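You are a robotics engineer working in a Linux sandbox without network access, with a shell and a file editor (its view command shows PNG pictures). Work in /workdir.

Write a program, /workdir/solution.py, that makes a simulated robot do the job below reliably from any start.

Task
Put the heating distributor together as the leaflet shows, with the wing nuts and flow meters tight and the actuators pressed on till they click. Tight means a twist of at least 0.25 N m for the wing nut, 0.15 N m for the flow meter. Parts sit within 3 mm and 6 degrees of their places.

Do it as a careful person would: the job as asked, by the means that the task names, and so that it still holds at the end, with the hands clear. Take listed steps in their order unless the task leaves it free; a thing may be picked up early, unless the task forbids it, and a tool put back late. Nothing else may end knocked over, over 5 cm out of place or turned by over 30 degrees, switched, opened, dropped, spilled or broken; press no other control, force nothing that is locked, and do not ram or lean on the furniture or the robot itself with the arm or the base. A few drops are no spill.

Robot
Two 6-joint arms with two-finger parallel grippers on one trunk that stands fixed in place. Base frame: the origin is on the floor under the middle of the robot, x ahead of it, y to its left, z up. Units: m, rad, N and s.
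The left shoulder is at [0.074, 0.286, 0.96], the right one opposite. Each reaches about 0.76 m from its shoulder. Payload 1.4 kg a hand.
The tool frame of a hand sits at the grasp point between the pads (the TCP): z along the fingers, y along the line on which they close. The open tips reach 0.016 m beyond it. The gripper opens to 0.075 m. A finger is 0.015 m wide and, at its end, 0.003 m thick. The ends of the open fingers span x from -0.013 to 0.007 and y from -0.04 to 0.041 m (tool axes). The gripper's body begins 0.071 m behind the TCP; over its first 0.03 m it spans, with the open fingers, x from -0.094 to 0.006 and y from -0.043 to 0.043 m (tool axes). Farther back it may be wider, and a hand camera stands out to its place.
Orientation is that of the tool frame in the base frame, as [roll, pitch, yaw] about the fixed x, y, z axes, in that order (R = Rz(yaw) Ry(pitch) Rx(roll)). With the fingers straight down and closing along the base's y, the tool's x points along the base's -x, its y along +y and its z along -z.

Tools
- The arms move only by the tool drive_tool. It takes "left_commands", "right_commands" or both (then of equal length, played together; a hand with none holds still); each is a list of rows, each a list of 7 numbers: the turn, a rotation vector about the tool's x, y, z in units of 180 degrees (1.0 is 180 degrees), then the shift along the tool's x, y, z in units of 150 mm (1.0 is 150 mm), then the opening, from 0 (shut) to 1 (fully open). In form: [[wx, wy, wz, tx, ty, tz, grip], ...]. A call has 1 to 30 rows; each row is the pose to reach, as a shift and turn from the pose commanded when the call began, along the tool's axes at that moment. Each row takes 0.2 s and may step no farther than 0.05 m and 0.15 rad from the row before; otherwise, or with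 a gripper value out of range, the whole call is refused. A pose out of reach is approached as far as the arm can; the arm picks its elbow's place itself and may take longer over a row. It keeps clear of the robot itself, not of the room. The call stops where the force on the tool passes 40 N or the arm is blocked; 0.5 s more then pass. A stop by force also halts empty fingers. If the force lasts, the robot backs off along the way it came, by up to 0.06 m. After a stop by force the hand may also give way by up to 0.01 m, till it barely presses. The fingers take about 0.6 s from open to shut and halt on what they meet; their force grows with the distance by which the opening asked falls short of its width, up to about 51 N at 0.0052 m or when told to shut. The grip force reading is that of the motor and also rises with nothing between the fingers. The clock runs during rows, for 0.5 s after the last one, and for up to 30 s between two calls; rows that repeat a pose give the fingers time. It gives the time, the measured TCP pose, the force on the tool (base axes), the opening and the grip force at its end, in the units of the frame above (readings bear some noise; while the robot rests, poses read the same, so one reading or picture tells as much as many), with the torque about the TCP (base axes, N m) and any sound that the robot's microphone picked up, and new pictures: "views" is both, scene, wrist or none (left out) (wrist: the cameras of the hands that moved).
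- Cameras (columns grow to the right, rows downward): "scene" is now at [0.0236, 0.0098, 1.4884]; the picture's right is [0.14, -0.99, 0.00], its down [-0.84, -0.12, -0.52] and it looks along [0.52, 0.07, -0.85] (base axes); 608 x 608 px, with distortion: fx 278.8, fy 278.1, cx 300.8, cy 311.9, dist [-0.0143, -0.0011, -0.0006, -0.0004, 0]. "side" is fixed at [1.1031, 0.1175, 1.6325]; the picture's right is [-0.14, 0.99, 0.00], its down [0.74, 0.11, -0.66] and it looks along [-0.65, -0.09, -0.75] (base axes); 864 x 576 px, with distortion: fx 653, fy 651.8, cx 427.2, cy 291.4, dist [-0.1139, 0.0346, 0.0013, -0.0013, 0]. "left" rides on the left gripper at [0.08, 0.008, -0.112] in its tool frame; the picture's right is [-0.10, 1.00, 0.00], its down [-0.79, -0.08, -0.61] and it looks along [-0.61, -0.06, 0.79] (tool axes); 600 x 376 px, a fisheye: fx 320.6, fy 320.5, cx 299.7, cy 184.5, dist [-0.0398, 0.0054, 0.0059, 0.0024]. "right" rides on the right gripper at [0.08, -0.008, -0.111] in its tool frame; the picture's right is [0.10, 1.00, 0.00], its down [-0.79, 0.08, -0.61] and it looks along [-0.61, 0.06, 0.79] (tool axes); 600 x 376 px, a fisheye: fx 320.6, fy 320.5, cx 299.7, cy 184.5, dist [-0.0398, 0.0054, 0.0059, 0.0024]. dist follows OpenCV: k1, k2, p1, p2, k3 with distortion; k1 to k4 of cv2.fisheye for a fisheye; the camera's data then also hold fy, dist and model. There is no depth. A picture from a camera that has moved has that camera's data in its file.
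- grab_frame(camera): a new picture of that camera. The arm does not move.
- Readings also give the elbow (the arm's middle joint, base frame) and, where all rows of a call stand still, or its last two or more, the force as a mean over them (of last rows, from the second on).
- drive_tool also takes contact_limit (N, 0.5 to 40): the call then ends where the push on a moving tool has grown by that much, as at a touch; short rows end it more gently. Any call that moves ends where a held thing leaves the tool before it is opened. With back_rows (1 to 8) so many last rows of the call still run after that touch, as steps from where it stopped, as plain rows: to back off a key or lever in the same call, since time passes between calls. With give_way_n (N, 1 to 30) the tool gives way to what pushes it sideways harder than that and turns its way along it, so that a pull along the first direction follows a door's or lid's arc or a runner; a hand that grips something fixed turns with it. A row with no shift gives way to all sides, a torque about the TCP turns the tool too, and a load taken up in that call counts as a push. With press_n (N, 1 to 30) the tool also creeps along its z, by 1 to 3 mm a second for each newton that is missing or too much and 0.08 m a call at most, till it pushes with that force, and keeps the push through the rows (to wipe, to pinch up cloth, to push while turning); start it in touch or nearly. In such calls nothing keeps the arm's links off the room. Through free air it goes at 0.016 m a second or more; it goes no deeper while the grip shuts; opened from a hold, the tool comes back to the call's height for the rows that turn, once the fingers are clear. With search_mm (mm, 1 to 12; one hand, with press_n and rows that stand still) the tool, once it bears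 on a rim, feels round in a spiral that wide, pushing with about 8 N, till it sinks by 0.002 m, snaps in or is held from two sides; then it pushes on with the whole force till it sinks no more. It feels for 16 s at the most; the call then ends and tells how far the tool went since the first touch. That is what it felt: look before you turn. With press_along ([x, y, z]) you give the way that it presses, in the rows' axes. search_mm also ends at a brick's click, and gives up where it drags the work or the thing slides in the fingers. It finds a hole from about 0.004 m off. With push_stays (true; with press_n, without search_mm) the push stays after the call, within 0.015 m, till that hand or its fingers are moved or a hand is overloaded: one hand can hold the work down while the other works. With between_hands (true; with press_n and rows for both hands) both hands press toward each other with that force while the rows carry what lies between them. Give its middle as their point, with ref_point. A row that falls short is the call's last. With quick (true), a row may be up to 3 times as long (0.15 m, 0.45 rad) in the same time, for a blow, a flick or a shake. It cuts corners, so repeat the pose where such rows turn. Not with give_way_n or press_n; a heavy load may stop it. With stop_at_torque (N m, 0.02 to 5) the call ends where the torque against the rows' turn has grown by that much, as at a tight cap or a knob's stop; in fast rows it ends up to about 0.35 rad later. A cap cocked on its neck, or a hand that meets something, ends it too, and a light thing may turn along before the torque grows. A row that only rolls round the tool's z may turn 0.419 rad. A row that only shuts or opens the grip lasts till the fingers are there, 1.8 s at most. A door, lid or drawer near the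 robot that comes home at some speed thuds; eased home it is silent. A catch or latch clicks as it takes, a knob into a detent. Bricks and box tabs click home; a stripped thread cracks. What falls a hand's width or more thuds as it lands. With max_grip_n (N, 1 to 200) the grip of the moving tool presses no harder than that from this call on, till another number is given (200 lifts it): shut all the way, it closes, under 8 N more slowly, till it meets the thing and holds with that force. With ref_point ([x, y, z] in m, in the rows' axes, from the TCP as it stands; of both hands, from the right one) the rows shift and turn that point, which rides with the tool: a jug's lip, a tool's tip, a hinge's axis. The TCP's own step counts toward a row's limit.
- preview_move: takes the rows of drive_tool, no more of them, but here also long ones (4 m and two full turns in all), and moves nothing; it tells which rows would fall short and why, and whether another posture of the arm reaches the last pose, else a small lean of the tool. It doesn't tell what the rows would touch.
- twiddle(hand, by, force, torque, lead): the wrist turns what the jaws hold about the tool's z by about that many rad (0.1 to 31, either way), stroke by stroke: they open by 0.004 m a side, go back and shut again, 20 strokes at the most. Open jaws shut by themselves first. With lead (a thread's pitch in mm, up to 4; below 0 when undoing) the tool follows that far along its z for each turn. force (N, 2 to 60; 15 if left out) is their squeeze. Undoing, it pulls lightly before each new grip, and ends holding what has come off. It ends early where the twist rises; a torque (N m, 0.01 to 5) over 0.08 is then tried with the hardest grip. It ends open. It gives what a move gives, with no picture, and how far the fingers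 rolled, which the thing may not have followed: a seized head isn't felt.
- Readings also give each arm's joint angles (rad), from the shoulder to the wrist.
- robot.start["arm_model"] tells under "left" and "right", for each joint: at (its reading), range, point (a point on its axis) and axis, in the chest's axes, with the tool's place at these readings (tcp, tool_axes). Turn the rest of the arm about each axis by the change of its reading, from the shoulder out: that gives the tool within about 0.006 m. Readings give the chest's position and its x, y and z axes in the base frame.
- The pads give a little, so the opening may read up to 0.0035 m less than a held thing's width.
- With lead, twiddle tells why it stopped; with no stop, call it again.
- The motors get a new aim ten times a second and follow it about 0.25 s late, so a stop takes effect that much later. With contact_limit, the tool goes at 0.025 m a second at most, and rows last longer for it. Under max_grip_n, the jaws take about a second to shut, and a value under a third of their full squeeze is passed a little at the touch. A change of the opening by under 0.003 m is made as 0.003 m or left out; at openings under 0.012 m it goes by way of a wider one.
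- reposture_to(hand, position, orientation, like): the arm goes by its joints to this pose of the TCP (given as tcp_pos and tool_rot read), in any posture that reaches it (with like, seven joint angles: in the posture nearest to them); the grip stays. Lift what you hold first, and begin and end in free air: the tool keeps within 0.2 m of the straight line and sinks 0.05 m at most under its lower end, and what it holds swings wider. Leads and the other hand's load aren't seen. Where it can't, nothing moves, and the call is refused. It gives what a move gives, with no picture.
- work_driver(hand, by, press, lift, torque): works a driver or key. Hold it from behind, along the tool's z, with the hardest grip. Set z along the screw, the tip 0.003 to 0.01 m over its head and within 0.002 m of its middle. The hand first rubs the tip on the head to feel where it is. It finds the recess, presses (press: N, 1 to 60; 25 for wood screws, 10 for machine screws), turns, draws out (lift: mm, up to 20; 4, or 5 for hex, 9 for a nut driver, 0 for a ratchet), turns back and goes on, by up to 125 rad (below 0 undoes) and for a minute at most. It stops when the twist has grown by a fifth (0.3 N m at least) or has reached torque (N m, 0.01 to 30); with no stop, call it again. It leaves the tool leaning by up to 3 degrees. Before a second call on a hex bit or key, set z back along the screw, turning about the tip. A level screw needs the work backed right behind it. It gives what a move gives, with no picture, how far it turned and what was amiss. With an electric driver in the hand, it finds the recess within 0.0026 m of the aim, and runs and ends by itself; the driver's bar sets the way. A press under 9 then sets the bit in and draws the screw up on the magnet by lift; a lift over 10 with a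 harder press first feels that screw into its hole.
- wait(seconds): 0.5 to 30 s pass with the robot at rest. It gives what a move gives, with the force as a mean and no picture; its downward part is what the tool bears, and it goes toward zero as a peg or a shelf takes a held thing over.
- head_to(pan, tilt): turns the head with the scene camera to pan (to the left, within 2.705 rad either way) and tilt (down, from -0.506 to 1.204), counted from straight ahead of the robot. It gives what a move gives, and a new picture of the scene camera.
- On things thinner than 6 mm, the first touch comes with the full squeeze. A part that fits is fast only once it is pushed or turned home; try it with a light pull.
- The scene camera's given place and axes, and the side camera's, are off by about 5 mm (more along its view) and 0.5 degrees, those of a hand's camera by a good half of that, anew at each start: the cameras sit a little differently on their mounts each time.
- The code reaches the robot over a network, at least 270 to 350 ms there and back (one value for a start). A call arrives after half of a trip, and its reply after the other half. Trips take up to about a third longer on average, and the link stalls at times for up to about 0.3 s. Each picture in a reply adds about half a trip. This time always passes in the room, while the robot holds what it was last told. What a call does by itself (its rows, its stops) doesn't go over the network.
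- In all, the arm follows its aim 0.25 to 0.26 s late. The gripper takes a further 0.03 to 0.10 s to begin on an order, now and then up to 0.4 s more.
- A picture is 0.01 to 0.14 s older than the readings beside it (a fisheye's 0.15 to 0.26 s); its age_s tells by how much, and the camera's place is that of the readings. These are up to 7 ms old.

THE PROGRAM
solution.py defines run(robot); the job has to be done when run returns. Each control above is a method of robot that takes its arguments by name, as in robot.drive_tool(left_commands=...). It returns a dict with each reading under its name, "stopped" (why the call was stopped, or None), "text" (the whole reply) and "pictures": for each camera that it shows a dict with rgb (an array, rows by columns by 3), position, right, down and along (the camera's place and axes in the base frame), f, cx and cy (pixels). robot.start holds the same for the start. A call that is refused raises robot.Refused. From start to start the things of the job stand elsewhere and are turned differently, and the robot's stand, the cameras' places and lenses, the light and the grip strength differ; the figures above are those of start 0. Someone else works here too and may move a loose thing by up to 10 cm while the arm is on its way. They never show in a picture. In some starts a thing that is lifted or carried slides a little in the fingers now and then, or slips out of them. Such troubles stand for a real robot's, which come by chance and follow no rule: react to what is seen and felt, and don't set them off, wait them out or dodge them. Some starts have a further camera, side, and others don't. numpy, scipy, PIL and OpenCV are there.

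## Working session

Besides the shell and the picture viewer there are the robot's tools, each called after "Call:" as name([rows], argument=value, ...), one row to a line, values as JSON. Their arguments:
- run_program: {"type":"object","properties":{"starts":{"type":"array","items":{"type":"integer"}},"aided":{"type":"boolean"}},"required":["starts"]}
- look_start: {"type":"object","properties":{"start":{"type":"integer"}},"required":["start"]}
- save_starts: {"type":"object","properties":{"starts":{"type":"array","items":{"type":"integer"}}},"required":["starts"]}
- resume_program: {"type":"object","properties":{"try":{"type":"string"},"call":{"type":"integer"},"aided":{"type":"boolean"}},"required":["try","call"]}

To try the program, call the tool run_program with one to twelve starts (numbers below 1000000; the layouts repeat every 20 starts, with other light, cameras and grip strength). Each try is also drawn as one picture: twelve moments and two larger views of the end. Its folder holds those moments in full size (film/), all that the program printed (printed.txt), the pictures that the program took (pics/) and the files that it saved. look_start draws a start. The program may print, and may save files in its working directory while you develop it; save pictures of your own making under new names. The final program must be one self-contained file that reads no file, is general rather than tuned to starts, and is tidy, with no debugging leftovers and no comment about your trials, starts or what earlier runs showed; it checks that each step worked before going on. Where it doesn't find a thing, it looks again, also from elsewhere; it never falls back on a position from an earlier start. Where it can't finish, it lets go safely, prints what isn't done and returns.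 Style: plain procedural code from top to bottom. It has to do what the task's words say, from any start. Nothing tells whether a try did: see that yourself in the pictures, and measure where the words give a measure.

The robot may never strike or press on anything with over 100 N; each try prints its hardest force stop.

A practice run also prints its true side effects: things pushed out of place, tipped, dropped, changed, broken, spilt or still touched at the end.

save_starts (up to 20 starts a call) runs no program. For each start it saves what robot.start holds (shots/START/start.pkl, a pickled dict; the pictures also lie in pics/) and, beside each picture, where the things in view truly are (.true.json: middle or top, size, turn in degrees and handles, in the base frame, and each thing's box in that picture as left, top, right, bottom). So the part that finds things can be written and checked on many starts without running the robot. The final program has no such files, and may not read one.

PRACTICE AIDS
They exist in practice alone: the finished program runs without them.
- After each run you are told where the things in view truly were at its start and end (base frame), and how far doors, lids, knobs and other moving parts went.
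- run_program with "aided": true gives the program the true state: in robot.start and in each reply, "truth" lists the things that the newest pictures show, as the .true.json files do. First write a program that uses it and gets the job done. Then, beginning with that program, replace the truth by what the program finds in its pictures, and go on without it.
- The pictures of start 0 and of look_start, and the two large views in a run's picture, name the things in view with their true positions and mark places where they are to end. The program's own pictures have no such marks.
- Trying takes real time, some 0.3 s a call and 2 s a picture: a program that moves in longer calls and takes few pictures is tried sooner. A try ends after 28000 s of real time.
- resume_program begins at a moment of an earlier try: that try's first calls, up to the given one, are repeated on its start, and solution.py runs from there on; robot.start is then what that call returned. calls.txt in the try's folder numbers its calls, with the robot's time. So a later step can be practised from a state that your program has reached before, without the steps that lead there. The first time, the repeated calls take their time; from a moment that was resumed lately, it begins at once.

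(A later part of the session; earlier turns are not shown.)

```bash
cd /workdir; cat src/p7_skills.py
```

```text
# ---------------------------------------------------------------- picking and placing

def fitting(base, seats, entry, rest, turns, play, pushes, grip):
    """How a kind is fitted: on what, where, how far above its seat it enters and first comes to rest, into how many
    equal turns its symmetry is split, how far off it still goes in, with what pushes, and how hard it is held."""
    return SimpleNamespace(**locals())


FITTINGS = {'red bar': fitting('stand', [(0, 0.055, 0.067)], 0.02, 0, 1, 0.0025, (2, 5, 8), 200),
            'blue bar': fitting('stand', [(0, -0.055, 0.067)], 0.02, 0, 1, 0.0025, (2, 5, 8), 200),
            'strap': fitting('stand', [(x, 0, 0.0735) for x in (-0.105, 0.105)], 0.0205, 0, 2, 0.0013, (0.5, 2.5), 200),
            'nut': fitting('stand', [(x, 0, 0.0895) for x in (-0.105, 0.105)], 0.0165, 0.008, 24, 0.0011, (1, 3), 30),
            'meter': fitting('red bar', [(x, 0, 0.018) for x in (0, -0.05, 0.05)], 0.01, 0.005, 24, 0.0011, (1, 3), 40),
            'actuator': fitting('blue bar', [(x, 0, 0.017) for x in (0, -0.05, 0.05)], 0.011, 0.001, 24, 0.0011, (1.5, 4), 40)}


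def base_of(kind):
    return things_of(FITTINGS[kind].base)[0]


def put_in_place(kinds):
    for kind in kinds:
        for thing in things_of(kind):
            if thing.place is not None:
                thing.pose = base_of(kind).pose @ thing.place


def locate_stand(view, kind):
    """Refit the stand together with the bars that lie in it, and then the bar that carries a kind."""
    stand = things_of('stand')[0]
    members = [(stand, np.eye(4))] + [(bar, bar.place) for bar in things_of(*BARS) if bar.place is not None]
    sightings = [(view, thing.shape, relative, scene_around(view, thing, S.arm[view.camera].load)) for thing, relative in members]
    found = fit(sightings, levelled(stand.pose), (0.006, 0.006, 0.004, 0.015, 0.015, 0.03))
    say('stand', round(found.share, 2), found.hits, err(stand.pose, found.pose), mm(np.sqrt(np.diag(found.spread))))
    if found.share < 0.4:
        guess = match_at(view, gains(view, *[thing for thing, _ in members]), 'stand', middle(stand), 0.1)[1]
        moved = fit(sightings, guess, (0.01, 0.01, 0.004, 0.015, 0.015, 0.06), (16, 12, 8, 5, 3, 2, 2))
        found = moved if moved.share > 0.55 and moved.hits > 1.5 * found.hits + 40 else found
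    stand.pose = found.pose
    put_in_place(FITTINGS)
    if base_of(kind) is not stand:
        bar = base_of(kind)
        bar.pose = fit_thing(view, bar, (0.001, 0.0007, 0.0005, 0.002, 0.002, 0.003), (4, 3, 2, 2)).pose
        say('bar', err(stand.pose @ bar.place, bar.pose))
        put_in_place([kind])


def locate_load(view):
    """Refit what the hand holds: close to how it was taken, unless the picture shows that it has slid."""
    arm = S.arm[view.camera]
    thing = arm.load
    sighting = (view, thing.shape, arm.taken, scene_around(view, thing))
    doubt = np.array([0.001, 0.0005, 0.001, 0.008, 0.008 if thing.kind in SMALL else 0.03, 0.008])
    found = fit([sighting], view.tool, doubt, (8, 5, 3, 2, 2))
    slid = fit([sighting], view.tool, doubt * [4, 1.5, 4, 2, 10, 2], (20, 16, 12, 8, 5, 3, 2, 2))
    say('load', round(found.share, 2), found.hits, err(np.eye(4), inverse(view.tool) @ found.pose), 'slid', round(slid.share, 2), slid.hits, err(np.eye(4), inverse(view.tool) @ slid.pose))
    if slid.share > max(0.45, found.share + 0.15) and slid.hits > found.hits:
        thing.pose = slid.pose @ arm.taken
        arm.taken = inverse(view.tool) @ thing.pose
    else:
        thing.pose = found.pose @ arm.taken
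    arm.hold = inverse(view.tool) @ centred(view, thing.kind, thing.pose)
    if apart(view.tool @ arm.hold, thing.pose)[0] > 0.003:
        arm.taken = arm.taken @ inverse(thing.pose) @ view.tool @ arm.hold


def approach(hand, thing, relative, width, stages):
    """Bring the hand to a pose in a loose thing's frame, looking before each stage: (distance left, tolerance)."""
    known = thing.pose = settled(thing.kind, thing.pose)
    travel(hand, solve_many(hand, backed(known @ relative, 0.04)), width=width)
    for distance, within in stages:
        view, thing.pose = look(hand), known
        there = track(view, thing)
        snap(view, 'locate')
        if not there:
            thing.seen = 1.0
            S.blanks.append(middle(thing))
            raise failure(hand, 'the %s is not where it was' % thing.kind)
        if np.any(apart(known @ relative, thing.pose @ relative) > np.array([0.012, 0.2])):
            thing.seen = 0.1 if posture_of(thing.kind, thing.pose) != posture_of(thing.kind, known) else 1.0
            raise Setback('the %s does not lie as expected' % thing.kind)
        goal = thing.pose @ relative
        settle(hand, backed(goal, distance), 0.01 * Z, goal[:3, 2], within, (0.002 + distance / 5, 0.04))


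def pick(plan, thing):
    hand, grasp, arm = plan.hand, plan.grasp, S.arm[plan.hand]
    stages = [(0.018, 0.002), (0, 0.001)] + ([(0, 0.0006)] if thing.kind == 'nut' and grasp.width > 0.03 else [])
    approach(hand, thing, plan.turn @ grasp.tool, plan.width, stages)
    say('at grasp', err(np.eye(4), inverse(thing.pose @ plan.turn @ grasp.tool) @ tool_pose(hand)))
    arm.hold = inverse(tool_pose(hand)) @ thing.pose @ plan.turn
    set_jaws(hand, 0, FITTINGS[thing.kind].grip)
    say('closed', opening(hand), S.reply[hand + '_grasp_force'], force(hand))
    if opening(hand) < 0.003 or not grasp.rough and abs(opening(hand) - grasp.width) > 0.004:
        set_jaws(hand, plan.width)
        thing.seen = 1.0
        S.blanks.append(middle(thing))
        raise failure(hand, 'the fingers missed the ' + thing.kind)
    arm.hold = arm.taken = pose((0, -(arm.hold @ grasp.tool)[1, 3], 0)) @ arm.hold
    arm.load, arm.weight = thing, BAR_WEIGHT * (thing.kind in BARS)
    shift(hand, lifted(tool_pose(hand), 0.035), 0.006)
    if grasp.fits:
        view = look(hand)
        locate_load(view)
        snap(view, 'held')
        arm.taken = arm.hold


def nod(hand, rise, push=0.0):
    """Raise or lower the hand by the shoulder alone, so that the other joints stay as they are."""
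    q, shoulder = joints(hand), np.eye(6)[1]
    turn = rise / jacobian(hand, q, forward(hand, q)[:3, 3])[2, 1]
    follow(hand, [q + shoulder * turn * k / 4 for k in range(1, 5)], free=False, push=push * shoulder)


def lower(hand, depth, pushes):
    """Nod down by `depth`, leaning on what is in the way with one push after another. Returns whether it got there."""
    goal = tool_pose(hand)[2, 3] - depth
    for push in pushes:
        nod(hand, goal - tool_pose(hand)[2, 3], push)
        say('  lower', push, mm(tool_pose(hand)[2, 3] - goal), S.reply[hand + '_ft_force'])
        if tool_pose(hand)[2, 3] < goal + 0.002:
            return True
    return False


def withdraw(hand):
    """Take the hand a little way back, or else up."""
    for goal in (backed(tool_pose(hand), 0.035), lifted(tool_pose(hand), 0.035)):
        path = straight(hand, tool_pose(hand), goal, 0.008)
        if path and follow(hand, path):
            return


def release(hand):
    arm = S.arm[hand]
    thing, arm.weight = arm.load, 0
    thing.pose = tool_pose(hand) @ arm.hold
    set_jaws(hand, 0, FITTINGS[thing.kind].grip)
    set_jaws(hand, opening(hand) + 0.011)
    arm.load = None
    withdraw(hand)


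def lay(hand, where, rest):
    """Leave the load on the table at a pose, from which it settles to another."""
    arm = S.arm[hand]
    thing, tool = arm.load, where @ inverse(arm.hold)
    travel(hand, solve_many(hand, lifted(tool, 0.03)))
    shift(hand, lifted(tool, 0.003), 0.005, free=False)
    lower(hand, tool_pose(hand)[2, 3] - tool[2, 3] + 0.005, (2, 5) if thing.kind in BARS else (1,))
    release(hand)
    thing.pose, thing.seen = rest, 1.0
    say('laid', near(thing))


def put_aside(hand):
    """Leave the load on a free place of the table, or else on whatever is below it."""
    arm = S.arm[hand]
    thing, grasp = arm.load, new_grasp(inverse(arm.hold), opening(hand), 0)
    stops = stopovers(thing, tool_pose(hand)[:3, 3], None)
    costs = way_costs(thing, np.array([stop[0] for stop in stops]), slice(0, 0), hand, grasp) + [stop[1] for stop in stops]
    for k in np.argsort(costs)[:min(300, np.isfinite(costs).sum())]:
        if lies_free(thing, stops[k][0]) and room_for(hand, grasp, thing, stops[k][0], grasp.width + 0.011) >= 0:
            return lay(hand, stops[k][0], stops[k][2])
    for _ in range(10):
        if not lower(hand, 0.02, (2,)):
            break
    release(hand)
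    thing.pose, thing.seen = fallen(thing.kind, thing.pose), 1.0


def drag(thing):
    """Press the shut fingertips on a thing that cannot be taken and pull it nearer or into the open.

    Returns whether there was a way to do so.
    """
    where = settled(thing.kind, thing.pose)
    points = apply(where, load_points(thing.kind))
    top, raised = points[points[:, 2] > points[:, 2].max() - 0.001].mean(0), points[points[:, 2] > points[:, 2].min() + 0.005]
    pulls, options = [], []
    for way in np.array([spin(2, angle)[:, 0] for angle in np.arange(24) * np.pi / 12]):
        rolling = np.linalg.norm(np.cross(way, where[:3, 2])) if thing.kind in SMALL[1:] else 0
        pull = way * (0.06 - 0.045 * rolling ** 2)
        rooms = [gap(raised + pull * k / 4, 0, [thing], 0.04, 0) for k in range(5)]
        if min(rooms) > min(0.004, rooms[0] - 0.001) and on_map(S.table, top + pull) > 0.04:
            nearer = [max(0.55, min(radius(hand, point) for hand in HANDS)) for point in (top, top + pull)]
            pulls.append((100 * (nearer[1] - nearer[0]) + 100 * (rooms[0] - rooms[-1]) + 2 * rolling, pull))
    for (cost, pull), hand, tilt, roll in itertools.product(pulls, HANDS, np.radians(np.arange(0, 73, 6)), (np.pi / 2, -np.pi / 2, 0)):
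        rotation = pointing(bearing(hand, top), tilt, roll)
        tool = pose(top - rotation @ (-0.001, -0.003 * np.sign(rotation[2, 1]), 0.015), rotation) if roll else tip_pose(top, rotation)
        cost += (roll == 0) + tilt + 2 * reach_cost(hand, np.array([tool, pose(pull) @ tool]), 0.03).max()
        if np.isfinite(cost) and thing.kind not in BARS:
            options.append((cost, hand, tool, pull))
    for _, hand, tool, pull in sorted(options, key=lambda option: option[0]):
        if all(arm_gap(hand, solve_many(hand, pose(pull * k / 3) @ tool), 0, [thing]) > 0.001 for k in range(4)):
            say('drag', thing.kind, hand, deg(np.arccos(-tool[2, 2])), mm(pull))
            relative = inverse(where) @ lifted(tool, 0.007)
            approach(hand, thing, relative, 0, [(0, 0.0015)] * 2)
            tool, thing.seen = lifted(thing.pose @ relative, -0.007), 1.0
            path = straight(hand, tool, pose(pull) @ tool, 0.005)
            if path is None:
                raise failure(hand, 'the %s is out of reach' % thing.kind)
            follow(hand, [solve_many(hand, tool)] * 4, free=False, push=3)
            follow(hand, path, free=False, push=3, pushing=True)
            nod(hand, 0.03)
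            thing.pose = pose(pull) @ thing.pose
            say('dragged', near(thing))
            return True
    return False


# ---------------------------------------------------------------- bringing a part into its seat

def height_over(hand, where):
    """How far the load is above a pose on its base."""
    arm = S.arm[hand]
    return (tool_pose(hand) @ arm.hold)[2, 3] - (base_of(arm.load.kind).pose @ where)[2, 3]


def hover(hand, entry, looks):
    """Hold the load just over a pose on its base, on the arc that the shoulder takes.

    Gives where that arc arrives on the pose's level, in the base's frame.
    """
    arm, kind = S.arm[hand], S.arm[hand].load.kind
    tip = Z * 0.012 * (kind == 'strap')
    for _ in range(looks):
        view = look(hand)
        locate_stand(view, kind)
        locate_load(view)
        snap(view, 'hover')
        point, target = apply(arm.hold, tip), apply(base_of(kind).pose @ entry, tip)
        way = unit(jacobian(hand, joints(hand), target)[:3, 1])
        goal = pose(0.005 * way / way[2]) @ base_of(kind).pose @ entry @ inverse(arm.hold)
        before = apply(tool_pose(hand), point)
        say('hover', err(tool_pose(hand) @ arm.hold, goal @ arm.hold), near(arm.load))
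        settle(hand, goal, point, way, FITTINGS[kind].play / 2, (0.003, 0.035))
        if np.linalg.norm(apply(tool_pose(hand), point) - before) < 0.003:
            break
    now = apply(tool_pose(hand), point)
    return apply(inverse(base_of(kind).pose), now + way * (target[2] - now[2]) / way[2])


def enter(hand, seat):
    """Bring the load over its seat and feel it in, trying the likeliest spot that is left each time."""
    arm, kind = S.arm[hand], S.arm[hand].load.kind
    fits = FITTINGS[kind]
    entry = lifted(seat, fits.entry)
    travel(hand, solve_many(hand, lifted(base_of(kind).pose @ entry, 0.018) @ inverse(arm.hold)))
    if kind == 'meter':
        hover(hand, pose(0.008 * Y) @ entry, 2)
        lower(hand, height_over(hand, entry) + 0.008, fits.pushes)
        say('rim at', mm(height_over(hand, entry)), near(arm.load))
        entry = lifted(entry, np.clip(height_over(hand, entry), -0.006, 0.006))
        nod(hand, 0.006)
    spots = np.stack(np.meshgrid(*[np.arange(-0.006, 0.0061, 0.0003)] * 2, [0]), -1)[:, :, 0]
    across = spots @ (inverse(base_of(kind).pose) @ tool_pose(hand))[:3, 1]
    distance = np.linalg.norm(spots, axis=-1)
    chance = np.exp(-0.5 * ((distance / 0.0017) ** 2 + (across / 0.0011) ** 2)) + 0.05 * np.exp(-0.5 * (distance / 0.003) ** 2)
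    for attempt in range(6 if kind in BARS else 24):
        aim = spots.reshape(-1, 3)[ndimage.gaussian_filter(chance, fits.play / 0.0005, mode='constant').argmax()]
        landing = hover(hand, pose(aim) @ entry, 2 if attempt else 4) - entry[:3, 3]
        inside = lower(hand, height_over(hand, entry) + min(0.008, fits.entry - fits.rest - 0.0005), fits.pushes)
        say('PECK', kind, attempt, mm(aim[:2]), mm(landing[:2]), inside, mm(height_over(hand, entry)), where_truly(hand, seat))
        if inside:
            return
        chance *= 1 - 0.85 * np.exp(-(np.linalg.norm((spots - landing)[..., :2], axis=-1) / fits.play) ** 4)
        nod(hand, 0.005 - height_over(hand, entry))
    raise failure(hand, 'the %s does not go into its seat' % kind)


def set_down(hand, seat):
    """Take the load, which has entered its seat, all the way down and let go."""
    fits = FITTINGS[S.arm[hand].load.kind]
    rest = lifted(seat, fits.rest)
    if fits.entry - fits.rest > 0.012:
        shift(hand, lifted(tool_pose(hand), -height_over(hand, rest) - 0.002), 0.004, free=False)
    if not fits.rest or height_over(hand, rest) > 0.003:
        lower(hand, height_over(hand, rest) + 0.002, fits.pushes[:2])
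    release(hand)


def check_place(hand, thing):
    """Make sure by pictures that a thing sits where it was put; if not, it counts as loose again."""
    for roll in (None, 0, 1.5, -1.5):
        view = look(hand) if roll is None else look_at(middle(thing), roll, 0.24)
        if view:
            place, thing.place = thing.place, None
            locate_stand(view, thing.kind)
            thing.place, thing.pose = place, base_of(thing.kind).pose @ place
            found = confirm(view, gains(view, thing), thing, thing.pose)
            off = to_vector(inverse(thing.pose) @ found.pose)
            snap(view, 'placed')
            say('PLACED', thing.kind, '%.2f %.2f %d' % (found.share, found.score, found.hits), mm(off[:3]), deg(off[3:]), near(thing))
            limit = [0.004] * 3 + [0.15, 0.15, 4] if thing.kind in SMALL else [0.0022, 0.003, 0.003, 0.04, 0.06, 0.08]
            if found.share > 0.4 and found.hits > 20 and (np.abs(off) < limit).all():
                thing.place = place @ pose(off[:3] * [1, 0.5, 0] * (thing.kind in BARS))
                return
    thing.place, thing.pose, thing.seen = None, found.pose, 1.0 if found.rating < 1 else 0.2
    raise Setback('the %s does not sit right' % thing.kind)
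```

```bash
cd /workdir; cat src/p8_screw.py src/p9_job.py
```

```text
# ---------------------------------------------------------------- screwing and pressing

# For each kind: height of the fingertips over its seat, opening for the way back, least opening when it is held,
# the angle that it takes to screw it home, and the twist that shows it to be tight with some to spare.
THREADS = {'nut': (0.0045, 0.056, 0.012, 40, 0.4), 'meter': (0.021, 0.037, 0.021, 19, 0.24)}


def grip_at(point, azimuth, tilt):
    """Tool pose with the fingertips on both sides of a point on an upright part's axis."""
    beyond = 0.007 * np.sin(tilt) - 0.006 * np.cos(tilt) ** 2
    return tip_pose(point + beyond * spin(2, azimuth)[:, 0], pointing(azimuth, tilt))


def plan_stroke(thing, point, width):
    """The hand, tilt, first azimuth and angle of the widest free sweep round an upright part.

    Wings are either turned by a quarter, so that they are taken by the tips every other time, or by nearly a half.
    """
    options, step = [], np.radians(5)
    for hand, tilt in itertools.product(HANDS, np.radians([0, 8, 16, 24, 32, 40, 46, 52, 58, 64])):
        azimuths = bearing(hand, point) + step * np.arange(-24, 25)
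        tools = np.array([grip_at(point, azimuth, tilt) for azimuth in azimuths])
        run = 0
        for azimuth, q, cost in zip(azimuths, solve_many(hand, tools), reach_cost(hand, tools, 0.1)):
            run = run + 1 if cost < 5 and arm_gap(hand, q, width, [thing]) > 0.001 else 0
            angle = min((run - 1) * step, np.pi)
            if thing.kind == 'nut' and angle < 2.44:
                angle = min(angle, np.pi / 2)
            options.append((0.5 * tilt + 0.2 * abs(azimuth - angle / 2 - azimuths[24]) - angle, hand, tilt, azimuth, angle))
    return min(options)[1:]


def order_seats(kind):
    """The seats of a kind in the order that leaves the hand the most room at each."""
    base, real = base_of(kind).pose, S.things

    @functools.lru_cache(None)
    def hardship(seat, taken):
        S.things = list(real)
        thing = [add_thing(kind, base @ pose(other)) for other in (seat, *taken)][0]
        angle = plan_stroke(thing, apply(thing.pose, 0.021 * Z), 2 * thing.shape.high[0] + 0.011)[3]
        S.things = real
        return 1 / (0.15 + angle) ** 2

    return min(itertools.permutations(FITTINGS[kind].seats),
               key=lambda order: sum(hardship(seat, frozenset(order[:k])) for k, seat in enumerate(order)))


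def swing(hand, point, tilt, first, last, width, push=0.0):
    """Set the jaws, then carry the hand round an upright part."""
    azimuths = np.linspace(first, last, int(abs(last - first) / 0.11) + 2)[1:]
    follow(hand, [solve_many(hand, grip_at(point, azimuth, tilt)) for azimuth in azimuths], width, width > 0, push)


def screw(thing):
    """Turn a part that sits on its thread, stroke by stroke, until it is tight.

    The jaws bring a wing nut into line as they shut, so the wings need not be seen.
    """
    height, width, least, home, tight = THREADS[thing.kind]
    seat = lifted(thing.place, -FITTINGS[thing.kind].rest)

    def point():
        return apply(base_of(thing.kind).pose @ seat, Z * height)

    hand, tilt, first, angle = plan_stroke(thing, point(), width)
    if angle < (1.25 if thing.kind == 'nut' else 0.25):
        raise Setback('there is no room to turn the ' + thing.kind)
    say('stroke plan', thing.kind, hand, deg(tilt), deg(first - bearing(hand, point())), deg(angle))
    travel(hand, solve_many(hand, backed(grip_at(point(), first - angle / 2, tilt), 0.04)), width=width)
    locate_stand(look(hand), thing.kind)
    shift(hand, grip_at(point(), first - angle / 2, tilt), 0.006)
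    azimuth, twists, signs, misses, piece = first - angle / 2, [], 0, 0, np.pi / 2
    while signs < 2 and misses < 3 and thing.turned < 2.5 * home:
        swing(hand, point(), tilt, azimuth, first, width)
        if len(twists) < 1 or misses:
            view = look(hand)
            locate_stand(view, thing.kind)
            snap(view, 'stroke')
        settle(hand, grip_at(point(), first, tilt), 0.01 * Z, Z, 0.002, (0.0025, 0.06))
        set_jaws(hand, 0, 25)
        azimuth, held = first, opening(hand)
        misses = misses + 1 if held < least else 0
        while azimuth > first - angle + 0.01 and signs < 2 and opening(hand) > least:
            step = (azimuth - first + angle) / np.ceil((azimuth - first + angle) / piece - 0.01)
            swing(hand, point(), tilt, azimuth, azimuth - step, 0, 1.0)
            azimuth, thing.turned = azimuth - step, thing.turned + step
            twists.append(S.reply[hand + '_wrist_torque'][2])
            rise = twists[-1] - np.clip(np.median(twists[:8]), 0, 0.25)
            astray = apart(tool_pose(hand), grip_at(point(), azimuth, tilt))[0]
            say('STROKE', thing.kind, deg(thing.turned), held, opening(hand), 'twist', twists[-1], 'astray', mm((inverse(grip_at(point(), azimuth, tilt)) @ tool_pose(hand))[:3, 3]), where_truly(hand, None, thing))
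            signs = signs + 1 if rise > tight else max(0, signs - 0.25)
            if thing.turned > 0.6 * home and (rise > tight / 2 or astray > 0.005 or abs(opening(hand) - held) > 0.0015):
                piece = 0.35
        set_jaws(hand, 0, 25)
    set_jaws(hand, width)
    withdraw(hand)
    if signs < 2:
        thing.place, thing.pose, thing.seen, thing.turned = None, fallen(thing.kind, thing.pose), 1.0, 0
        raise Setback('the %s does not come tight' % thing.kind)
    thing.place = seat


def press(thing):
    """Press an actuator home with the shut fingertips, harder and harder until it clicks."""
    def top(height):
        return apply(base_of(thing.kind).pose @ thing.place, Z * (0.0525 + height))

    options = []
    for hand, tilt, turn in itertools.product(HANDS, np.radians(np.arange(0, 61, 5)), (0, 0.4, -0.4, 0.8, -0.8)):
        tool = tip_pose(top(0), pointing(bearing(hand, top(0)) + turn, tilt))
        options.append((tilt + 0.3 * abs(turn) + reach_cost(hand, tool), hand, tool))
    for cost, hand, tool in sorted(options, key=lambda option: option[0]):
        if np.isfinite(cost) and arm_gap(hand, solve_many(hand, tool), 0, [thing]) > 0.004:
            break
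    else:
        raise Setback('there is no room to press the actuator')
    travel(hand, solve_many(hand, lifted(tool, 0.025)), width=0)
    view = look(hand)
    locate_stand(view, thing.kind)
    snap(view, 'press')
    settle(hand, tip_pose(top(0.006), tool[:3, :3]), 0.015 * Z, Z, 0.0012, (0.003, 0.05))
    q = solve_many(hand, tip_pose(top(0), tool[:3, :3]))
    for push in (4, 12, 18, 23, 28, 33, 38, 44):
        if S.snapped or not follow(hand, [q] * 4, free=False, push=push, pushing=push > 4):
            break
        say('PRESS', push, err(forward(hand, q), tool_pose(hand)), force(hand)[0], S.snapped)
    follow(hand, [q] * 3, free=False)
    shift(hand, lifted(tool_pose(hand), 0.03))
    if not S.snapped:
        raise failure(hand, 'the actuator does not click')


# ---------------------------------------------------------------- the job

def loose(*kinds):
    """The parts of some kinds that are not yet on the stand, the nearest first."""
    return sorted((thing for thing in things_of(*kinds) if thing.place is None),
                  key=lambda thing: min(radius(hand, middle(thing)) for hand in HANDS))


def open_seats(kind):
    """The poses that a part may have in a seat not yet taken; on a bar, in the seat that is next."""
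    fits = FITTINGS[kind]
    taken = [thing.place[:2, 3] for thing in things_of(kind) if thing.place is not None]
    seats = [seat for seat in fits.seats if all(np.linalg.norm(other - seat[:2]) > 0.02 for other in taken)]
    return [pose(seat, spin(2, 2 * np.pi * k / fits.turns)) for seat in (seats[:1] if fits.base in BARS else seats)
            for k in range(fits.turns)]


def goals_for(kind):
    return [base_of(kind).pose @ lifted(seat, FITTINGS[kind].rest) for seat in open_seats(kind)]


def make_sure_of(thing):
    if thing.seen == 1 and not inspect(thing):
        find_again(thing)


def move_aside(thing, shunned):
    """Lay a loose thing down well away from some points. Returns whether there was a way to do so."""
    make_sure_of(thing)
    plan = plan_carry(thing, [], shunned)
    if plan:
        say('aside', thing.kind, plan.hand, plan.grasp.rough, plan.goal[:3, 3])
        pick(plan, thing)
        lay(plan.hand, plan.goal, plan.rest)
        make_sure_of(thing)
    return plan is not None


def gap_between(thing, other, rise=0.0):
    """The room between another thing and one that is lifted straight up by `rise`."""
    points = np.vstack([apply(lifted(thing.pose, up), load_points(thing.kind)) for up in np.arange(0, rise + 0.01, 0.02)])
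    return spare(other.shape, apply(inverse(other.pose), points), np.zeros(len(points)), 0.15)


def free_up(thing):
    """Make a thing that cannot be taken easier to get at: move a neighbour away, or drag it."""
    far = min(radius(hand, middle(thing)) for hand in HANDS) > 0.6
    if far and drag(thing):
        return
    for other in sorted(loose('strap', *SMALL), key=lambda other: gap_between(thing, other)):
        if other not in [thing] + thing.evicted and gap_between(thing, other) < 0.09:
            if move_aside(other, apply(thing.pose, load_points(thing.kind))):
                thing.evicted.append(other)
                return
    if far or not drag(thing):
        raise Setback('there is no way to take the ' + thing.kind)


def hemmed_in(thing, coming):
    """Whether the parts that are to come onto the stand would make a loose thing hard to take."""
    real, S.things = S.things, things_of(*FIXTURES) + coming + [thing]
    where, distance = settled(thing.kind, thing.pose), min(gap_between(thing, other, 0.08) for other in coming)
    ways = sum(grasp.cost < 2 and reach_cost(hand, where @ grasp.tool) < 1 and room_for(hand, grasp, thing, where, grasp.width + 0.018) > 0.004
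               for hand in HANDS for grasp in grasps(thing.kind, posture_of(thing.kind, where)))
    S.things = real
    return distance < 0.012 or distance < 0.13 and ways < 2


def clear_the_way():
    """Move away the small parts that the bars would put out of the hands' reach."""
    stand, real, S.things = things_of('stand')[0], S.things, []
    coming = [add_thing(kind, stand.pose @ pose(seat)) for kind in BARS + ('strap',) for seat in FITTINGS[kind].seats]
    coming += [add_thing('meter', coming[0].pose @ pose(seat)) for seat in FITTINGS['meter'].seats]
    S.things, shunned = real, np.vstack([apply(other.pose, load_points(other.kind)) for other in coming])
    for thing in loose('strap', *SMALL):
        for _ in range(4):
            make_sure_of(thing)
            if not hemmed_in(thing, coming) or move_aside(thing, shunned) or not drag(thing):
                break


def fetch(kind):
    """Take up a part of a kind, so that it can be fitted. Gives the hand and the seat."""
    queue = loose(kind)
    for _ in range(10):
        for thing in queue:
            make_sure_of(thing)
            plan = plan_carry(thing, goals_for(kind))
            if plan:
                break
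        else:
            free_up(queue[0])
            continue
        say('plan', kind, plan.hand, plan.steps, 'rough' * plan.grasp.rough, round(plan.grasp.width, 3), mm(plan.grasp.tool[:3, 3]).round(), deg(np.arcsin(plan.grasp.tool[2, 1])) * (kind == 'strap'), tilts(thing.pose @ plan.turn @ plan.grasp.tool), '->', tilts(plan.goal @ plan.grasp.tool), plan.goal[:3, 3], round(float(plan.cost), 1))
        seat = min(open_seats(kind), key=lambda seat: sum(apart(base_of(kind).pose @ seat, plan.goal)))
        pick(plan, thing)
        if plan.steps == 1:
            return plan.hand, seat
        lay(plan.hand, plan.goal, plan.rest)
        queue.sort(key=lambda other: other is not thing)
    raise Setback('the %s does not come to hand' % kind)


def put_on(kind):
    """Bring one more part of a kind into a seat."""
    hand, seat = fetch(kind)
    thing, rest, S.snapped = S.arm[hand].load, lifted(seat, FITTINGS[kind].rest), False
    try:
        enter(hand, seat)
        set_down(hand, seat)
    except Setback:
        if S.arm[hand].load or np.linalg.norm((middle(thing) - centre_of(thing.shape, base_of(kind).pose @ seat))[:2]) > 0.012:
            raise
        recover()
    thing.place, thing.pose = rest, base_of(kind).pose @ rest
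    if kind != 'nut':
        check_place(hand, thing)


def recover():
    """After a setback: put down what is still held, let go of anything else, and take the hands back."""
    for hand in HANDS:
        if S.arm[hand].load:
            put_aside(hand)
            continue
        if S.arm[hand].width < 0.003:
            set_jaws(hand, opening(hand) + 0.02)
        if travel_gap(hand, joints(hand)) < 0.012:
            withdraw(hand)


def persevere(step, attempts):
    """Carry out a step, starting it afresh after each setback."""
    for attempt in range(attempts):
        try:
            if attempt:
                recover()
            return step()
        except (Setback, S.robot.Refused) as trouble:
            say('SETBACK', trouble)
            last = trouble
    raise Setback(str(last))


def fit_one(kind):
    """Put a part on and make it fast, going on from where an earlier attempt got to."""
    if all(thing.done or thing.place is None for thing in things_of(kind)):
        put_on(kind)
    thing = next(thing for thing in things_of(kind) if thing.place is not None and not thing.done)
    if kind in THREADS:
        screw(thing)
    elif kind == 'actuator':
        press(thing)
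    thing.done = True
    say('DONE', kind, near(thing))
    checkpoint('%s%d' % (kind.split()[0], sum(thing.done for thing in things_of(kind))))


def run(robot):
    begin(robot)
    try:
        persevere(get_bearings, 2)
        checkpoint('cal')
        persevere(clear_the_way, 6)
        for kind, fits in FITTINGS.items():
            fits.seats = order_seats(kind) if fits.base in BARS else fits.seats
            while sum(thing.done for thing in things_of(kind)) < len(fits.seats):
                persevere(lambda: fit_one(kind), 12)
    except Setback as trouble:
        print('Stopped:', trouble)
    try:
        persevere(lambda: [recover(), park('left'), park('right')], 3)
    except Setback as trouble:
        print('The hands are not parked:', trouble)
    for kind, fits in FITTINGS.items():
        missing = len(fits.seats) - sum(thing.done for thing in things_of(kind))
        if missing:
            print('Not done: %d of %d %s parts' % (missing, len(fits.seats), kind))
```

```bash
cd /workdir; cat src/p3c_find.py src/p5_calib.py
```

```text
# ---------------------------------------------------------------- finding things

ON_SIDE = np.array([[0, 0, 1], [1, 0, 0], [0, 1, 0.0]])
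BARS, SMALL, FIXTURES = ('red bar', 'blue bar'), ('nut', 'meter', 'actuator'), ('stand', 'leaflet', 'rest', 'holder')
# For each kind: how many there are, the stuff and size of the patch that marks one, and how far off its middle may be.
KINDS = {'stand': (1, BLUE, 0.03, 0.07), 'leaflet': (1, WHITE, 0.09, 0.12), 'red bar': (1, BRASS, 0.05, 0.12),
         'blue bar': (1, BRASS, 0.05, 0.12), 'rest': (1, BEECH, 0.05, 0.06), 'holder': (1, BEECH, 0.03, 0.035),
         'strap': (2, STEEL, 0.015, 0.05), 'actuator': (3, WHITE, 0.013, 0.015), 'meter': (3, RED, 0.008, 0.014),
         'nut': (2, STEEL, 0.008, 0.012)}
CELL = 0.003
GROUND = np.stack(np.meshgrid(np.arange(0.1, 0.95, CELL), np.arange(-0.7, 1.0, CELL), [TABLE], indexing='ij'), -1)[:, :, 0]


@functools.lru_cache(None)
def postures(kind):
    """The rotations in which a thing comes to rest, the usual one first."""
    if kind in BARS:
        return [np.eye(3), spin(0, np.pi / 2), spin(0, -np.pi / 2)]
    if kind == 'nut':
        return [ON_SIDE, np.eye(3), spin(1, 0.48) @ ON_SIDE, ON_SIDE @ spin(2, 0.3), ON_SIDE @ spin(2, -0.3)]
    if kind in SMALL:
        return [ON_SIDE, np.eye(3)] + [spin(0, np.pi)] * (kind == 'actuator')
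    return [np.eye(3)] + [spin(1, np.pi), spin(1, np.pi / 2)] * (kind == 'strap')


def posture_of(kind, where):
    return int(np.argmax([rotation[2] @ where[2, :3] for rotation in postures(kind)]))


def ground_level(kind, point):
    """Height of what carries a thing at a point."""
    for base, height in [('rest', 0.01)] if kind in BARS else [('stand', 0.018), ('rest', 0.008), ('holder', 0.022)]:
        for thing in things_of(base) if kind not in FIXTURES else []:
            if (np.abs(apply(inverse(thing.pose), point)) < thing.shape.high)[:2].all():
                return TABLE + height
    return TABLE


def set_on(form, rotation, centre, level):
    """Pose of a turned shape that stands on a level with its middle over a point."""
    return pose(np.r_[(centre - rotation @ (form.low + form.high) / 2)[:2], level - (form.triangles @ rotation[2]).min()], rotation)


def laid(kind, centre, azimuth, posture=0):
    return set_on(SHAPES[kind], spin(2, azimuth) @ postures(kind)[posture], centre, ground_level(kind, centre))


def settled(kind, where):
    """The pose of rest nearest to a pose, if there is one close by."""
    posture = posture_of(kind, where)
    rest = laid(kind, centre_of(SHAPES[kind], where), heading(where[:3, :3] @ postures(kind)[posture][0]), posture)
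    return rest if np.all(apart(rest, where) < np.array([0.008, 0.2])) else where


def fallen(kind, where):
    """A guess at where a thing lies that fell from a pose."""
    return laid(kind, centre_of(SHAPES[kind], where), heading(where[:3, 2 if kind in SMALL else 0]))


def from_above(view, picture, height=0.0):
    """A picture laid out over the cells of the ground."""
    points = GROUND + Z * height
    return cv2.remap(picture, pixels(view, points).astype(np.float32), None, cv2.INTER_LINEAR) * in_frame(view, points, 1)


def on_map(cells, points):
    index = np.rint((points[..., :2] - GROUND[0, 0, :2]) / CELL).astype(int).clip(0, np.array(cells.shape) - 1)
    return cells[index[..., 0], index[..., 1]]


def opened(cells, size):
    return ndimage.maximum_filter(ndimage.minimum_filter(cells, round(size / CELL)), round(size / CELL))


def map_table(view):
    """Note for each cell of the ground how far inside the table's front and left edges it lies."""
    wood = from_above(view, matches(view)[WOOD])

    def profile(direction, cells):
        depth = GROUND @ direction - (GROUND[cells] @ direction).min()
        return depth, np.bincount((depth[cells] / CELL).astype(int), wood[cells] - 0.12)

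    def rise(turn):
        return ndimage.gaussian_filter1d(profile(spin(2, turn)[:, 0], near)[1], 2, order=1, mode='nearest')

    near = (np.linalg.norm(GROUND[..., :2] - [0.3, 0], axis=-1) < 0.6) & (GROUND[..., 0] < 0.6)
    turn = max(np.arange(-0.3, 0.31, 0.01), key=lambda angle: rise(angle).max())
    behind = profile(spin(2, turn)[:, 0], near)[0] - CELL * rise(turn).argmax() - 0.011
    along, amount = profile(spin(2, turn)[:, 1], (behind > 0) & (behind < 0.55))
    fall = ndimage.gaussian_filter1d(amount, 2, order=1) * (np.abs(np.arange(len(amount)) - np.cumsum(amount).argmax()) < 18)
    S.table = np.minimum(behind, CELL * fall.argmin() - along)


def patches(view, gain, kind, count):
    """Where patches of a kind's stuff and size lie on the table within the arms' work, the clearest first."""
    _, stuff, size, _ = KINDS[kind]
    above = from_above(view, gain[stuff].clip(0, 1) ** 3, min(0.1, SHAPES[kind].high[2]) / 2)
    clear = ndimage.gaussian_filter(above, size / CELL) - ndimage.gaussian_filter(above, 2.5 * size / CELL)
    peaks = (clear == ndimage.maximum_filter(clear, int(3 * size / CELL))) & (clear > 0.003) & (S.table > (-0.05 if kind in BARS else 0.003))
    spots = GROUND[peaks][np.argsort(-clear[peaks])]
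    spots = spots[spots[:, 0] < (0.95 if kind == 'leaflet' else 0.88)]
    for stand in things_of('stand'):
        spots = spots[np.abs(spots[:, 1] - stand.pose[1, 3]) < {'leaflet': 0.3, 'holder': 0.45}.get(kind, 0.62)]
    for leaflet in things_of('leaflet'):
        inside = apply(inverse(leaflet.pose), spots)
        spots = spots[(np.abs(inside[:, 0]) > 0.22) | (inside[:, 1] < 0.005)]
    return list(spots[:count]) + [middle(bar) for bar in things_of(*BARS) if kind in BARS and bar.place is None]


def match_at(view, gain, kind, centre, reach, ways=(0,)):
    """The best (score, pose) of a kind near a point, in any heading."""
    count = 64 if kind in BARS else 18 if kind in SMALL else 32
    guesses = [laid(kind, centre, 2 * np.pi * k / count, posture) for k in range(count) for posture in ways]
    guesses = [guess for guess in guesses if kind != 'leaflet' or guess[0, 1] > 0.85]
    return search(view, gain, SHAPES[kind], guesses, reach, 2 * np.pi / count)


def candidates(view, kind, count, ways=(0,), left_out=()):
    """Distinct (score, pose) pairs of a kind in a picture, the best first."""
    gain, kept = gains(view, *left_out), []
    found = [match_at(view, gain, kind, spot, KINDS[kind][3], ways) for spot in patches(view, gain, kind, count)]
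    for score, where in sorted(found, key=lambda pair: -pair[0]):
        if all(np.linalg.norm(centre_of(SHAPES[kind], where) - centre_of(SHAPES[kind], other)) > 0.02 for _, other in kept):
            kept.append((score, where))
    return kept


def survey(view):
    """Take stock of the table from the head's picture."""
    map_table(view)
    for kind in ('stand', 'leaflet'):
        thing = add_thing(kind, candidates(view, kind, 3)[0][1])
        thing.pose = fit_thing(view, thing, (0.01, 0.01, 1e-4, 1e-4, 1e-4, 0.06), (6, 4, 3, 2, 2)).pose
    for _ in BARS:
        found = [(*pair, kind) for kind in BARS if not things_of(kind) for pair in candidates(view, kind, 3, range(3))]
        _, where, kind = max(found, key=lambda entry: entry[0])
        add_thing(kind, where)
    beneath = [levelled(bar.pose) @ pose((0, y, 0)) for bar in things_of(*BARS) for y in (-0.044, 0.044)]
    add_thing('rest', search(view, gains(view), SHAPES['rest'], beneath, 0.01, 0.1)[1])
    for kind in ('holder', 'strap', 'actuator', 'meter', 'nut'):
        for _, where in candidates(view, kind, KINDS[kind][0] + 5)[:KINDS[kind][0]]:
            add_thing(kind, where)


def map_clutter(view):
    """Note for each cell of the ground how far it is from anything, and anything big, that is no part of this job."""
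    foreign = from_above(view, np.float32((gains(view)[:HAND].max(0) > 0.5) & (matches(view)[WOOD] < 0.25))) > 0.5
    S.bare = CELL * ndimage.distance_transform_edt(~opened(foreign & (S.table > 0.01), 0.012))
    pieces = ndimage.label(opened(~opened(~foreign, 0.015) & (S.table > 0), 0.033))[0]
    S.clutter = CELL * ndimage.distance_transform_edt((pieces == 0) | (np.bincount(pieces.ravel())[pieces] * CELL ** 2 < 0.003))


def in_sight(view, thing, where):
    """The share of a thing at a pose that a picture would show."""
    points = apply(where, load_points(thing.kind))[::3]
    sight = points - view.pose[:3, 3]
    hidden = cast(scene_around(view, thing), view.pose[:3, 3], unit(sight))[0] < np.linalg.norm(sight, axis=1) - 0.008
    return np.mean(in_frame(view, points) & ~hidden)


def confirm(view, gain, thing, guess):
    """Fit a thing that rests at about a guessed pose, and rate the fit; 1 or more is convincing."""
    up = np.abs(guess[2, :3])
    doubt = np.r_[0.004 - 0.002 * up, (0.045 if thing.kind in BARS else 0.015) + 0.08 * up]
    found = fit_thing(view, thing, doubt, (8, 5, 3, 2, 2), guess)
    found.pose = centred(view, thing.kind, found.pose)
    found.score = slide(view, gain, thing.shape, found.pose, 0, 1)[0] / max(0.45, in_sight(view, thing, found.pose)) ** 0.3
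    found.rating = min(found.share / 0.4, found.hits / 22, found.score / (0.1 if thing.kind in BARS else 0.3),
                       (found.share + found.score) / (0.8 if thing.kind in BARS else 1))
    return found


def track(view, thing):
    """Refit a thing in a close picture, as far as it shows. Returns whether it may still lie about where it was."""
    gain, shown = gains(view, thing), in_sight(view, thing, thing.pose)
    found = confirm(view, gain, thing, thing.pose)
    if found.rating < 1.2 and shown > 0.4:
        guesses = [turned_about(thing.pose, middle(thing), turn) for turn in (-0.15, 0, 0.15)]
        starts = [search(view, gain, thing.shape, guesses, 0.01, 0.15)[1]]
        starts += [match_at(view, gain, 'nut', middle(thing), 0.02, [way])[1] for way in range(5) if thing.kind == 'nut']
        other = max((confirm(view, gain, thing, start) for start in starts), key=lambda other: other.share + other.score)
        found = other if other.rating > 0.7 and other.share + other.score > found.share + found.score + 0.2 else found
    say('track', thing.kind, '%.2f %.2f %d' % (found.share, found.score, found.hits), 'shown %.2f' % shown, posture_of(thing.kind, found.pose), err(thing.pose, found.pose))
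    clear = found.rating >= 0.7 or found.share > 0.4 and found.hits > 22 and found.score > 0.08
    if clear:
        thing.pose = found.pose
    return clear or shown < 0.35 or found.rating > 0.55


def locate(view, thing):
    """Find a loose thing in a hand's picture, in any posture. Returns whether it lies there, or close by."""
    gain, centre, reach = gains(view, thing), middle(thing), max(0.025, KINDS[thing.kind][3])
    found = confirm(view, gain, thing, settled(thing.kind, thing.pose))
    spots = [centre] + [spot for spot in patches(view, gain, thing.kind, 4) if 0.02 < np.linalg.norm((spot - centre)[:2]) < 0.15]
    for spot, way in itertools.product(spots, range(len(postures(thing.kind)))):
        if found.rating < 1.3 or spot is centre and (thing.kind == 'nut' or thing.seen == 1 and way == 0):
            other = confirm(view, gain, thing, match_at(view, gain, thing.kind, spot, reach, [way])[1])
            if other.rating >= 1 and (found.rating < 1 or other.share + other.score > found.share + found.score + 0.03):
                found = other
    found.rating -= 0.1 * sum(np.linalg.norm(centre_of(thing.shape, found.pose) - blank) < 0.015 for blank in S.blanks)
    say('locate', thing.kind, '%.2f %.2f %d' % (found.share, found.score, found.hits), posture_of(thing.kind, found.pose), err(thing.pose, found.pose))
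    if found.rating >= 1:
        thing.pose, thing.seen = found.pose, np.linalg.norm(found.pose[:3, 3] - view.pose[:3, 3])
    return found.rating >= 1


def observe(view, *left_out):
    """Refit the loose things that a hand's picture shows better than earlier ones did."""
    for thing in things_of('holder', 'strap', *BARS, *SMALL):
        distance = np.linalg.norm(middle(thing) - view.pose[:3, 3])
        if thing.place is None and thing not in left_out + (S.arm[view.camera].load,):
            if distance < min(0.4, thing.seen - 0.03) and in_sight(view, thing, thing.pose) > 0.8:
                locate(view, thing)
# ---------------------------------------------------------------- calibration on the stand

def viewpoint(hand, target, distance, roll, tilt, swing=0.0):
    """Joint position with a point in the open part of the hand camera's picture, or None."""
    rotation = pointing(bearing(hand, target) + swing, tilt, roll)
    sight = np.array([0.08, 0, -0.112]) + distance * unit(np.array([-0.33, 0, 1]))
    return solve_joints(hand, pose(target - rotation @ sight, rotation), 0.2)


def refit_arms(sightings):
    """Find each arm's joint offsets and base pose, and the stand's place, that explain the pictures of it best."""
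    stand = things_of('stand')[0]
    spread = np.r_[np.tile([10, 7, 9, 60, 35, 60, 3, 3, 3, 4, 7], 2), 8, 8, 15] / 1000
    usual = np.array([0, 0.3, 1.6, 1.24, 0, 0])

    def misfit(unknown):
        values = unknown * spread
        for hand, own in zip(HANDS, values[:22].reshape(2, 11)):
            arm = S.arm[hand]
            arm.offset, arm.base = own[:6] + [0, 0.007, 0, 0, 0, 0], from_vector([0, 0, 0, own[9], own[10] - 0.013, 0])
            arm.base[:3, 3] = own[6:9] + (as_read(hand, usual) - forward(hand, usual + arm.offset))[:3, 3]
        stand.pose = S.stand_seen @ from_vector([values[22], values[23], 0, 0, 0, values[24]])
        rows = [unknown]
        for view, seen, weight in sightings:
            hand = view.camera
            camera = forward(hand, view.joints + offsets(hand, view.joints)) @ S.arm[hand].mount @ view.mount
            rows.append(weight @ to_vector(inverse(camera @ seen) @ stand.pose))
        return np.concatenate(rows)

    misfit(least_squares(misfit, np.zeros(25), loss='soft_l1', f_scale=2).x)


def sight_stand(view, stand, unsure):
    """Fit the stand in a hand picture; while `unsure`, from guesses all round its expected place."""
    turns = [(0, 0)] + [(a, b) for a in (-0.11, 0, 0.11) for b in (-0.11, 0, 0.11) if unsure and (a or b)]
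    fits = []
    for a, b in turns:
        guess = view.pose @ from_vector([0, 0, 0, a, b, 0]) @ inverse(view.pose) @ stand.pose
        sighting = (view, stand.shape, np.eye(4), view.screens)
        fits.append(fit([sighting], guess, [0.02] * 3 + [0.06] * 3, (24, 20, 16, 12, 8, 5, 3, 2, 2)))
        if fits[-1].share > 0.6:
            break
    return max(fits, key=lambda found: found.hits)


def calibrate():
    """Learn where the hands truly are from pictures of the stand's coloured panels and of the fingers."""
    stand, sightings = things_of('stand')[0], []
    S.stand_seen = stand.pose
    for hand in sorted(HANDS, key=lambda name: radius(name, stand.pose[:3, 3])):
        views = []
        for roll, swing in [(0, 0), (0.7, 0.4), (1.5, -0.3), (0.4, -0.5), (-0.4, 0.5), (-1.5, 0.3), (-0.8, -0.4),
                            (0, 0.1), (1, 0), (-1, 0), (0.2, 0.3), (-0.2, -0.3)]:
            tilts = np.arange(0, 1.3, 0.15)[::1 if len(views) % 2 else -1]
            spots = (viewpoint(hand, stand.pose[:3, 3], distance, roll, tilt, swing)
                     for distance in (0.27, 0.32, 0.38, 0.45) for tilt in tilts)
            least = 0.05 if len(views) < 2 else 0.025
            q = next((q for q in spots if q is not None and gap(*arm_points(hand, q, 0.075), enough=0.06) > least), None)
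            if q is None or len(views) == 8:
                continue
            travel(hand, q, 0.028)
            view = look(hand)
            found = sight_stand(view, stand, len(views) < 3)
            snap(view, 'cal')
            if found.share > 0.4 and found.hits > 60:
                spread = 4 * found.spread + np.diag(np.square([0.0012] * 3 + [0.005] * 3))
                sightings.append((view, inverse(view.pose) @ found.pose, np.linalg.cholesky(np.linalg.inv(spread)).T))
                views.append(view)
                refit_arms(sightings)
        if len(views) < 3:
            raise Setback('the %s camera could not make out the stand' % hand)
        for view in views:
            view.pose = view.mount
        fingers = [(view, view.screens[0][0], np.eye(4), [(view.screens[1][0], np.eye(4))]) for view in views]
        S.arm[hand].mount = inverse(fit(fingers, np.eye(4), [0.002] * 3 + [0.004] * 3, (10, 8, 5, 3, 2, 2)).pose)
        refit_arms(sightings)


def look_at(target, roll, distance):
    """A picture of a place from the nearer hand, or None if it cannot get there."""
    hand = min(HANDS, key=lambda name: radius(name, target))
    for farther, tilt in itertools.product((0, 0.06, 0.14), (0, 0.2, 0.4, 0.6, 0.8)):
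        q = viewpoint(hand, target, distance + farther, roll, tilt)
        if q is not None and arm_gap(hand, q, 0.075) > 0.025:
            travel(hand, q, 0.028, 0.075)
            return look(hand)
    return None


def inspect(thing):
    """Look at a loose thing from close by, from several sides if need be. Returns whether it is there."""
    found = False
    for roll in (0, 1.5, -1.5):
        expected = middle(thing)
        view = look_at(expected, roll, 0.28 if thing.kind in BARS else 0.22)
        if view:
            there = locate(view, thing)
            found |= there
            observe(view, thing)
            snap(view, 'inspect')
            plain = in_sight(view, thing, thing.pose) > (0.6 if there else 0.9)
            if plain and (np.linalg.norm(middle(thing) - expected) < 0.035 if there else roll):
                break
    return found


def find_again(thing):
    """Search for a thing that is not where it was: from the head, then with the hands all over the table."""
    ways, last = range(len(postures(thing.kind))), middle(thing)
    for hand in HANDS:
        park(hand)
    view = look('scene')
    snap(view, 'again')
    for _, where in candidates(view, thing.kind, 6, ways, [thing])[:3]:
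        thing.pose, thing.seen = where, 1.0
        if inspect(thing):
            return
    spots = np.array(list(itertools.product(np.arange(0.28, 0.8, 0.12), np.arange(-0.45, 0.8, 0.17), [TABLE])))
    for spot in sorted(spots[on_map(S.table, spots) > 0], key=lambda spot: np.linalg.norm(spot - last))[:20]:
        view = look_at(spot, 0, 0.26)
        for _, where in candidates(view, thing.kind, 3, ways, [thing]) if view else []:
            thing.pose, thing.seen = where, 1.0
            if locate(view, thing):
                return
    raise Setback('the %s is nowhere to be seen' % thing.kind)


def get_bearings():
    """Find everything from the head, calibrate the arms on the stand, then look closely at each part."""
    for hand in HANDS:
        follow(hand, sweep(hand, joints(hand), PARKED[hand], 0.035))
    S.reply, S.things, S.head = S.robot.head_to(pan=0.2, tilt=1.0), [], np.eye(4)
    view = look('scene')
    survey(view)
    map_clutter(view)
    snap(view, 'head')
    calibrate()
    stand = things_of('stand')[0]
    S.head = stand.pose @ inverse(S.stand_seen)
    view.pose = S.head @ view.pose
    for thing in S.things:
        thing.pose = thing.pose if thing is stand else S.head @ thing.pose
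    map_table(view)
    map_clutter(view)
    for thing in sorted(things_of('strap', *BARS, *SMALL), key=lambda thing: middle(thing)[1]):
        if thing.seen > 0.33:
            inspect(thing)
```

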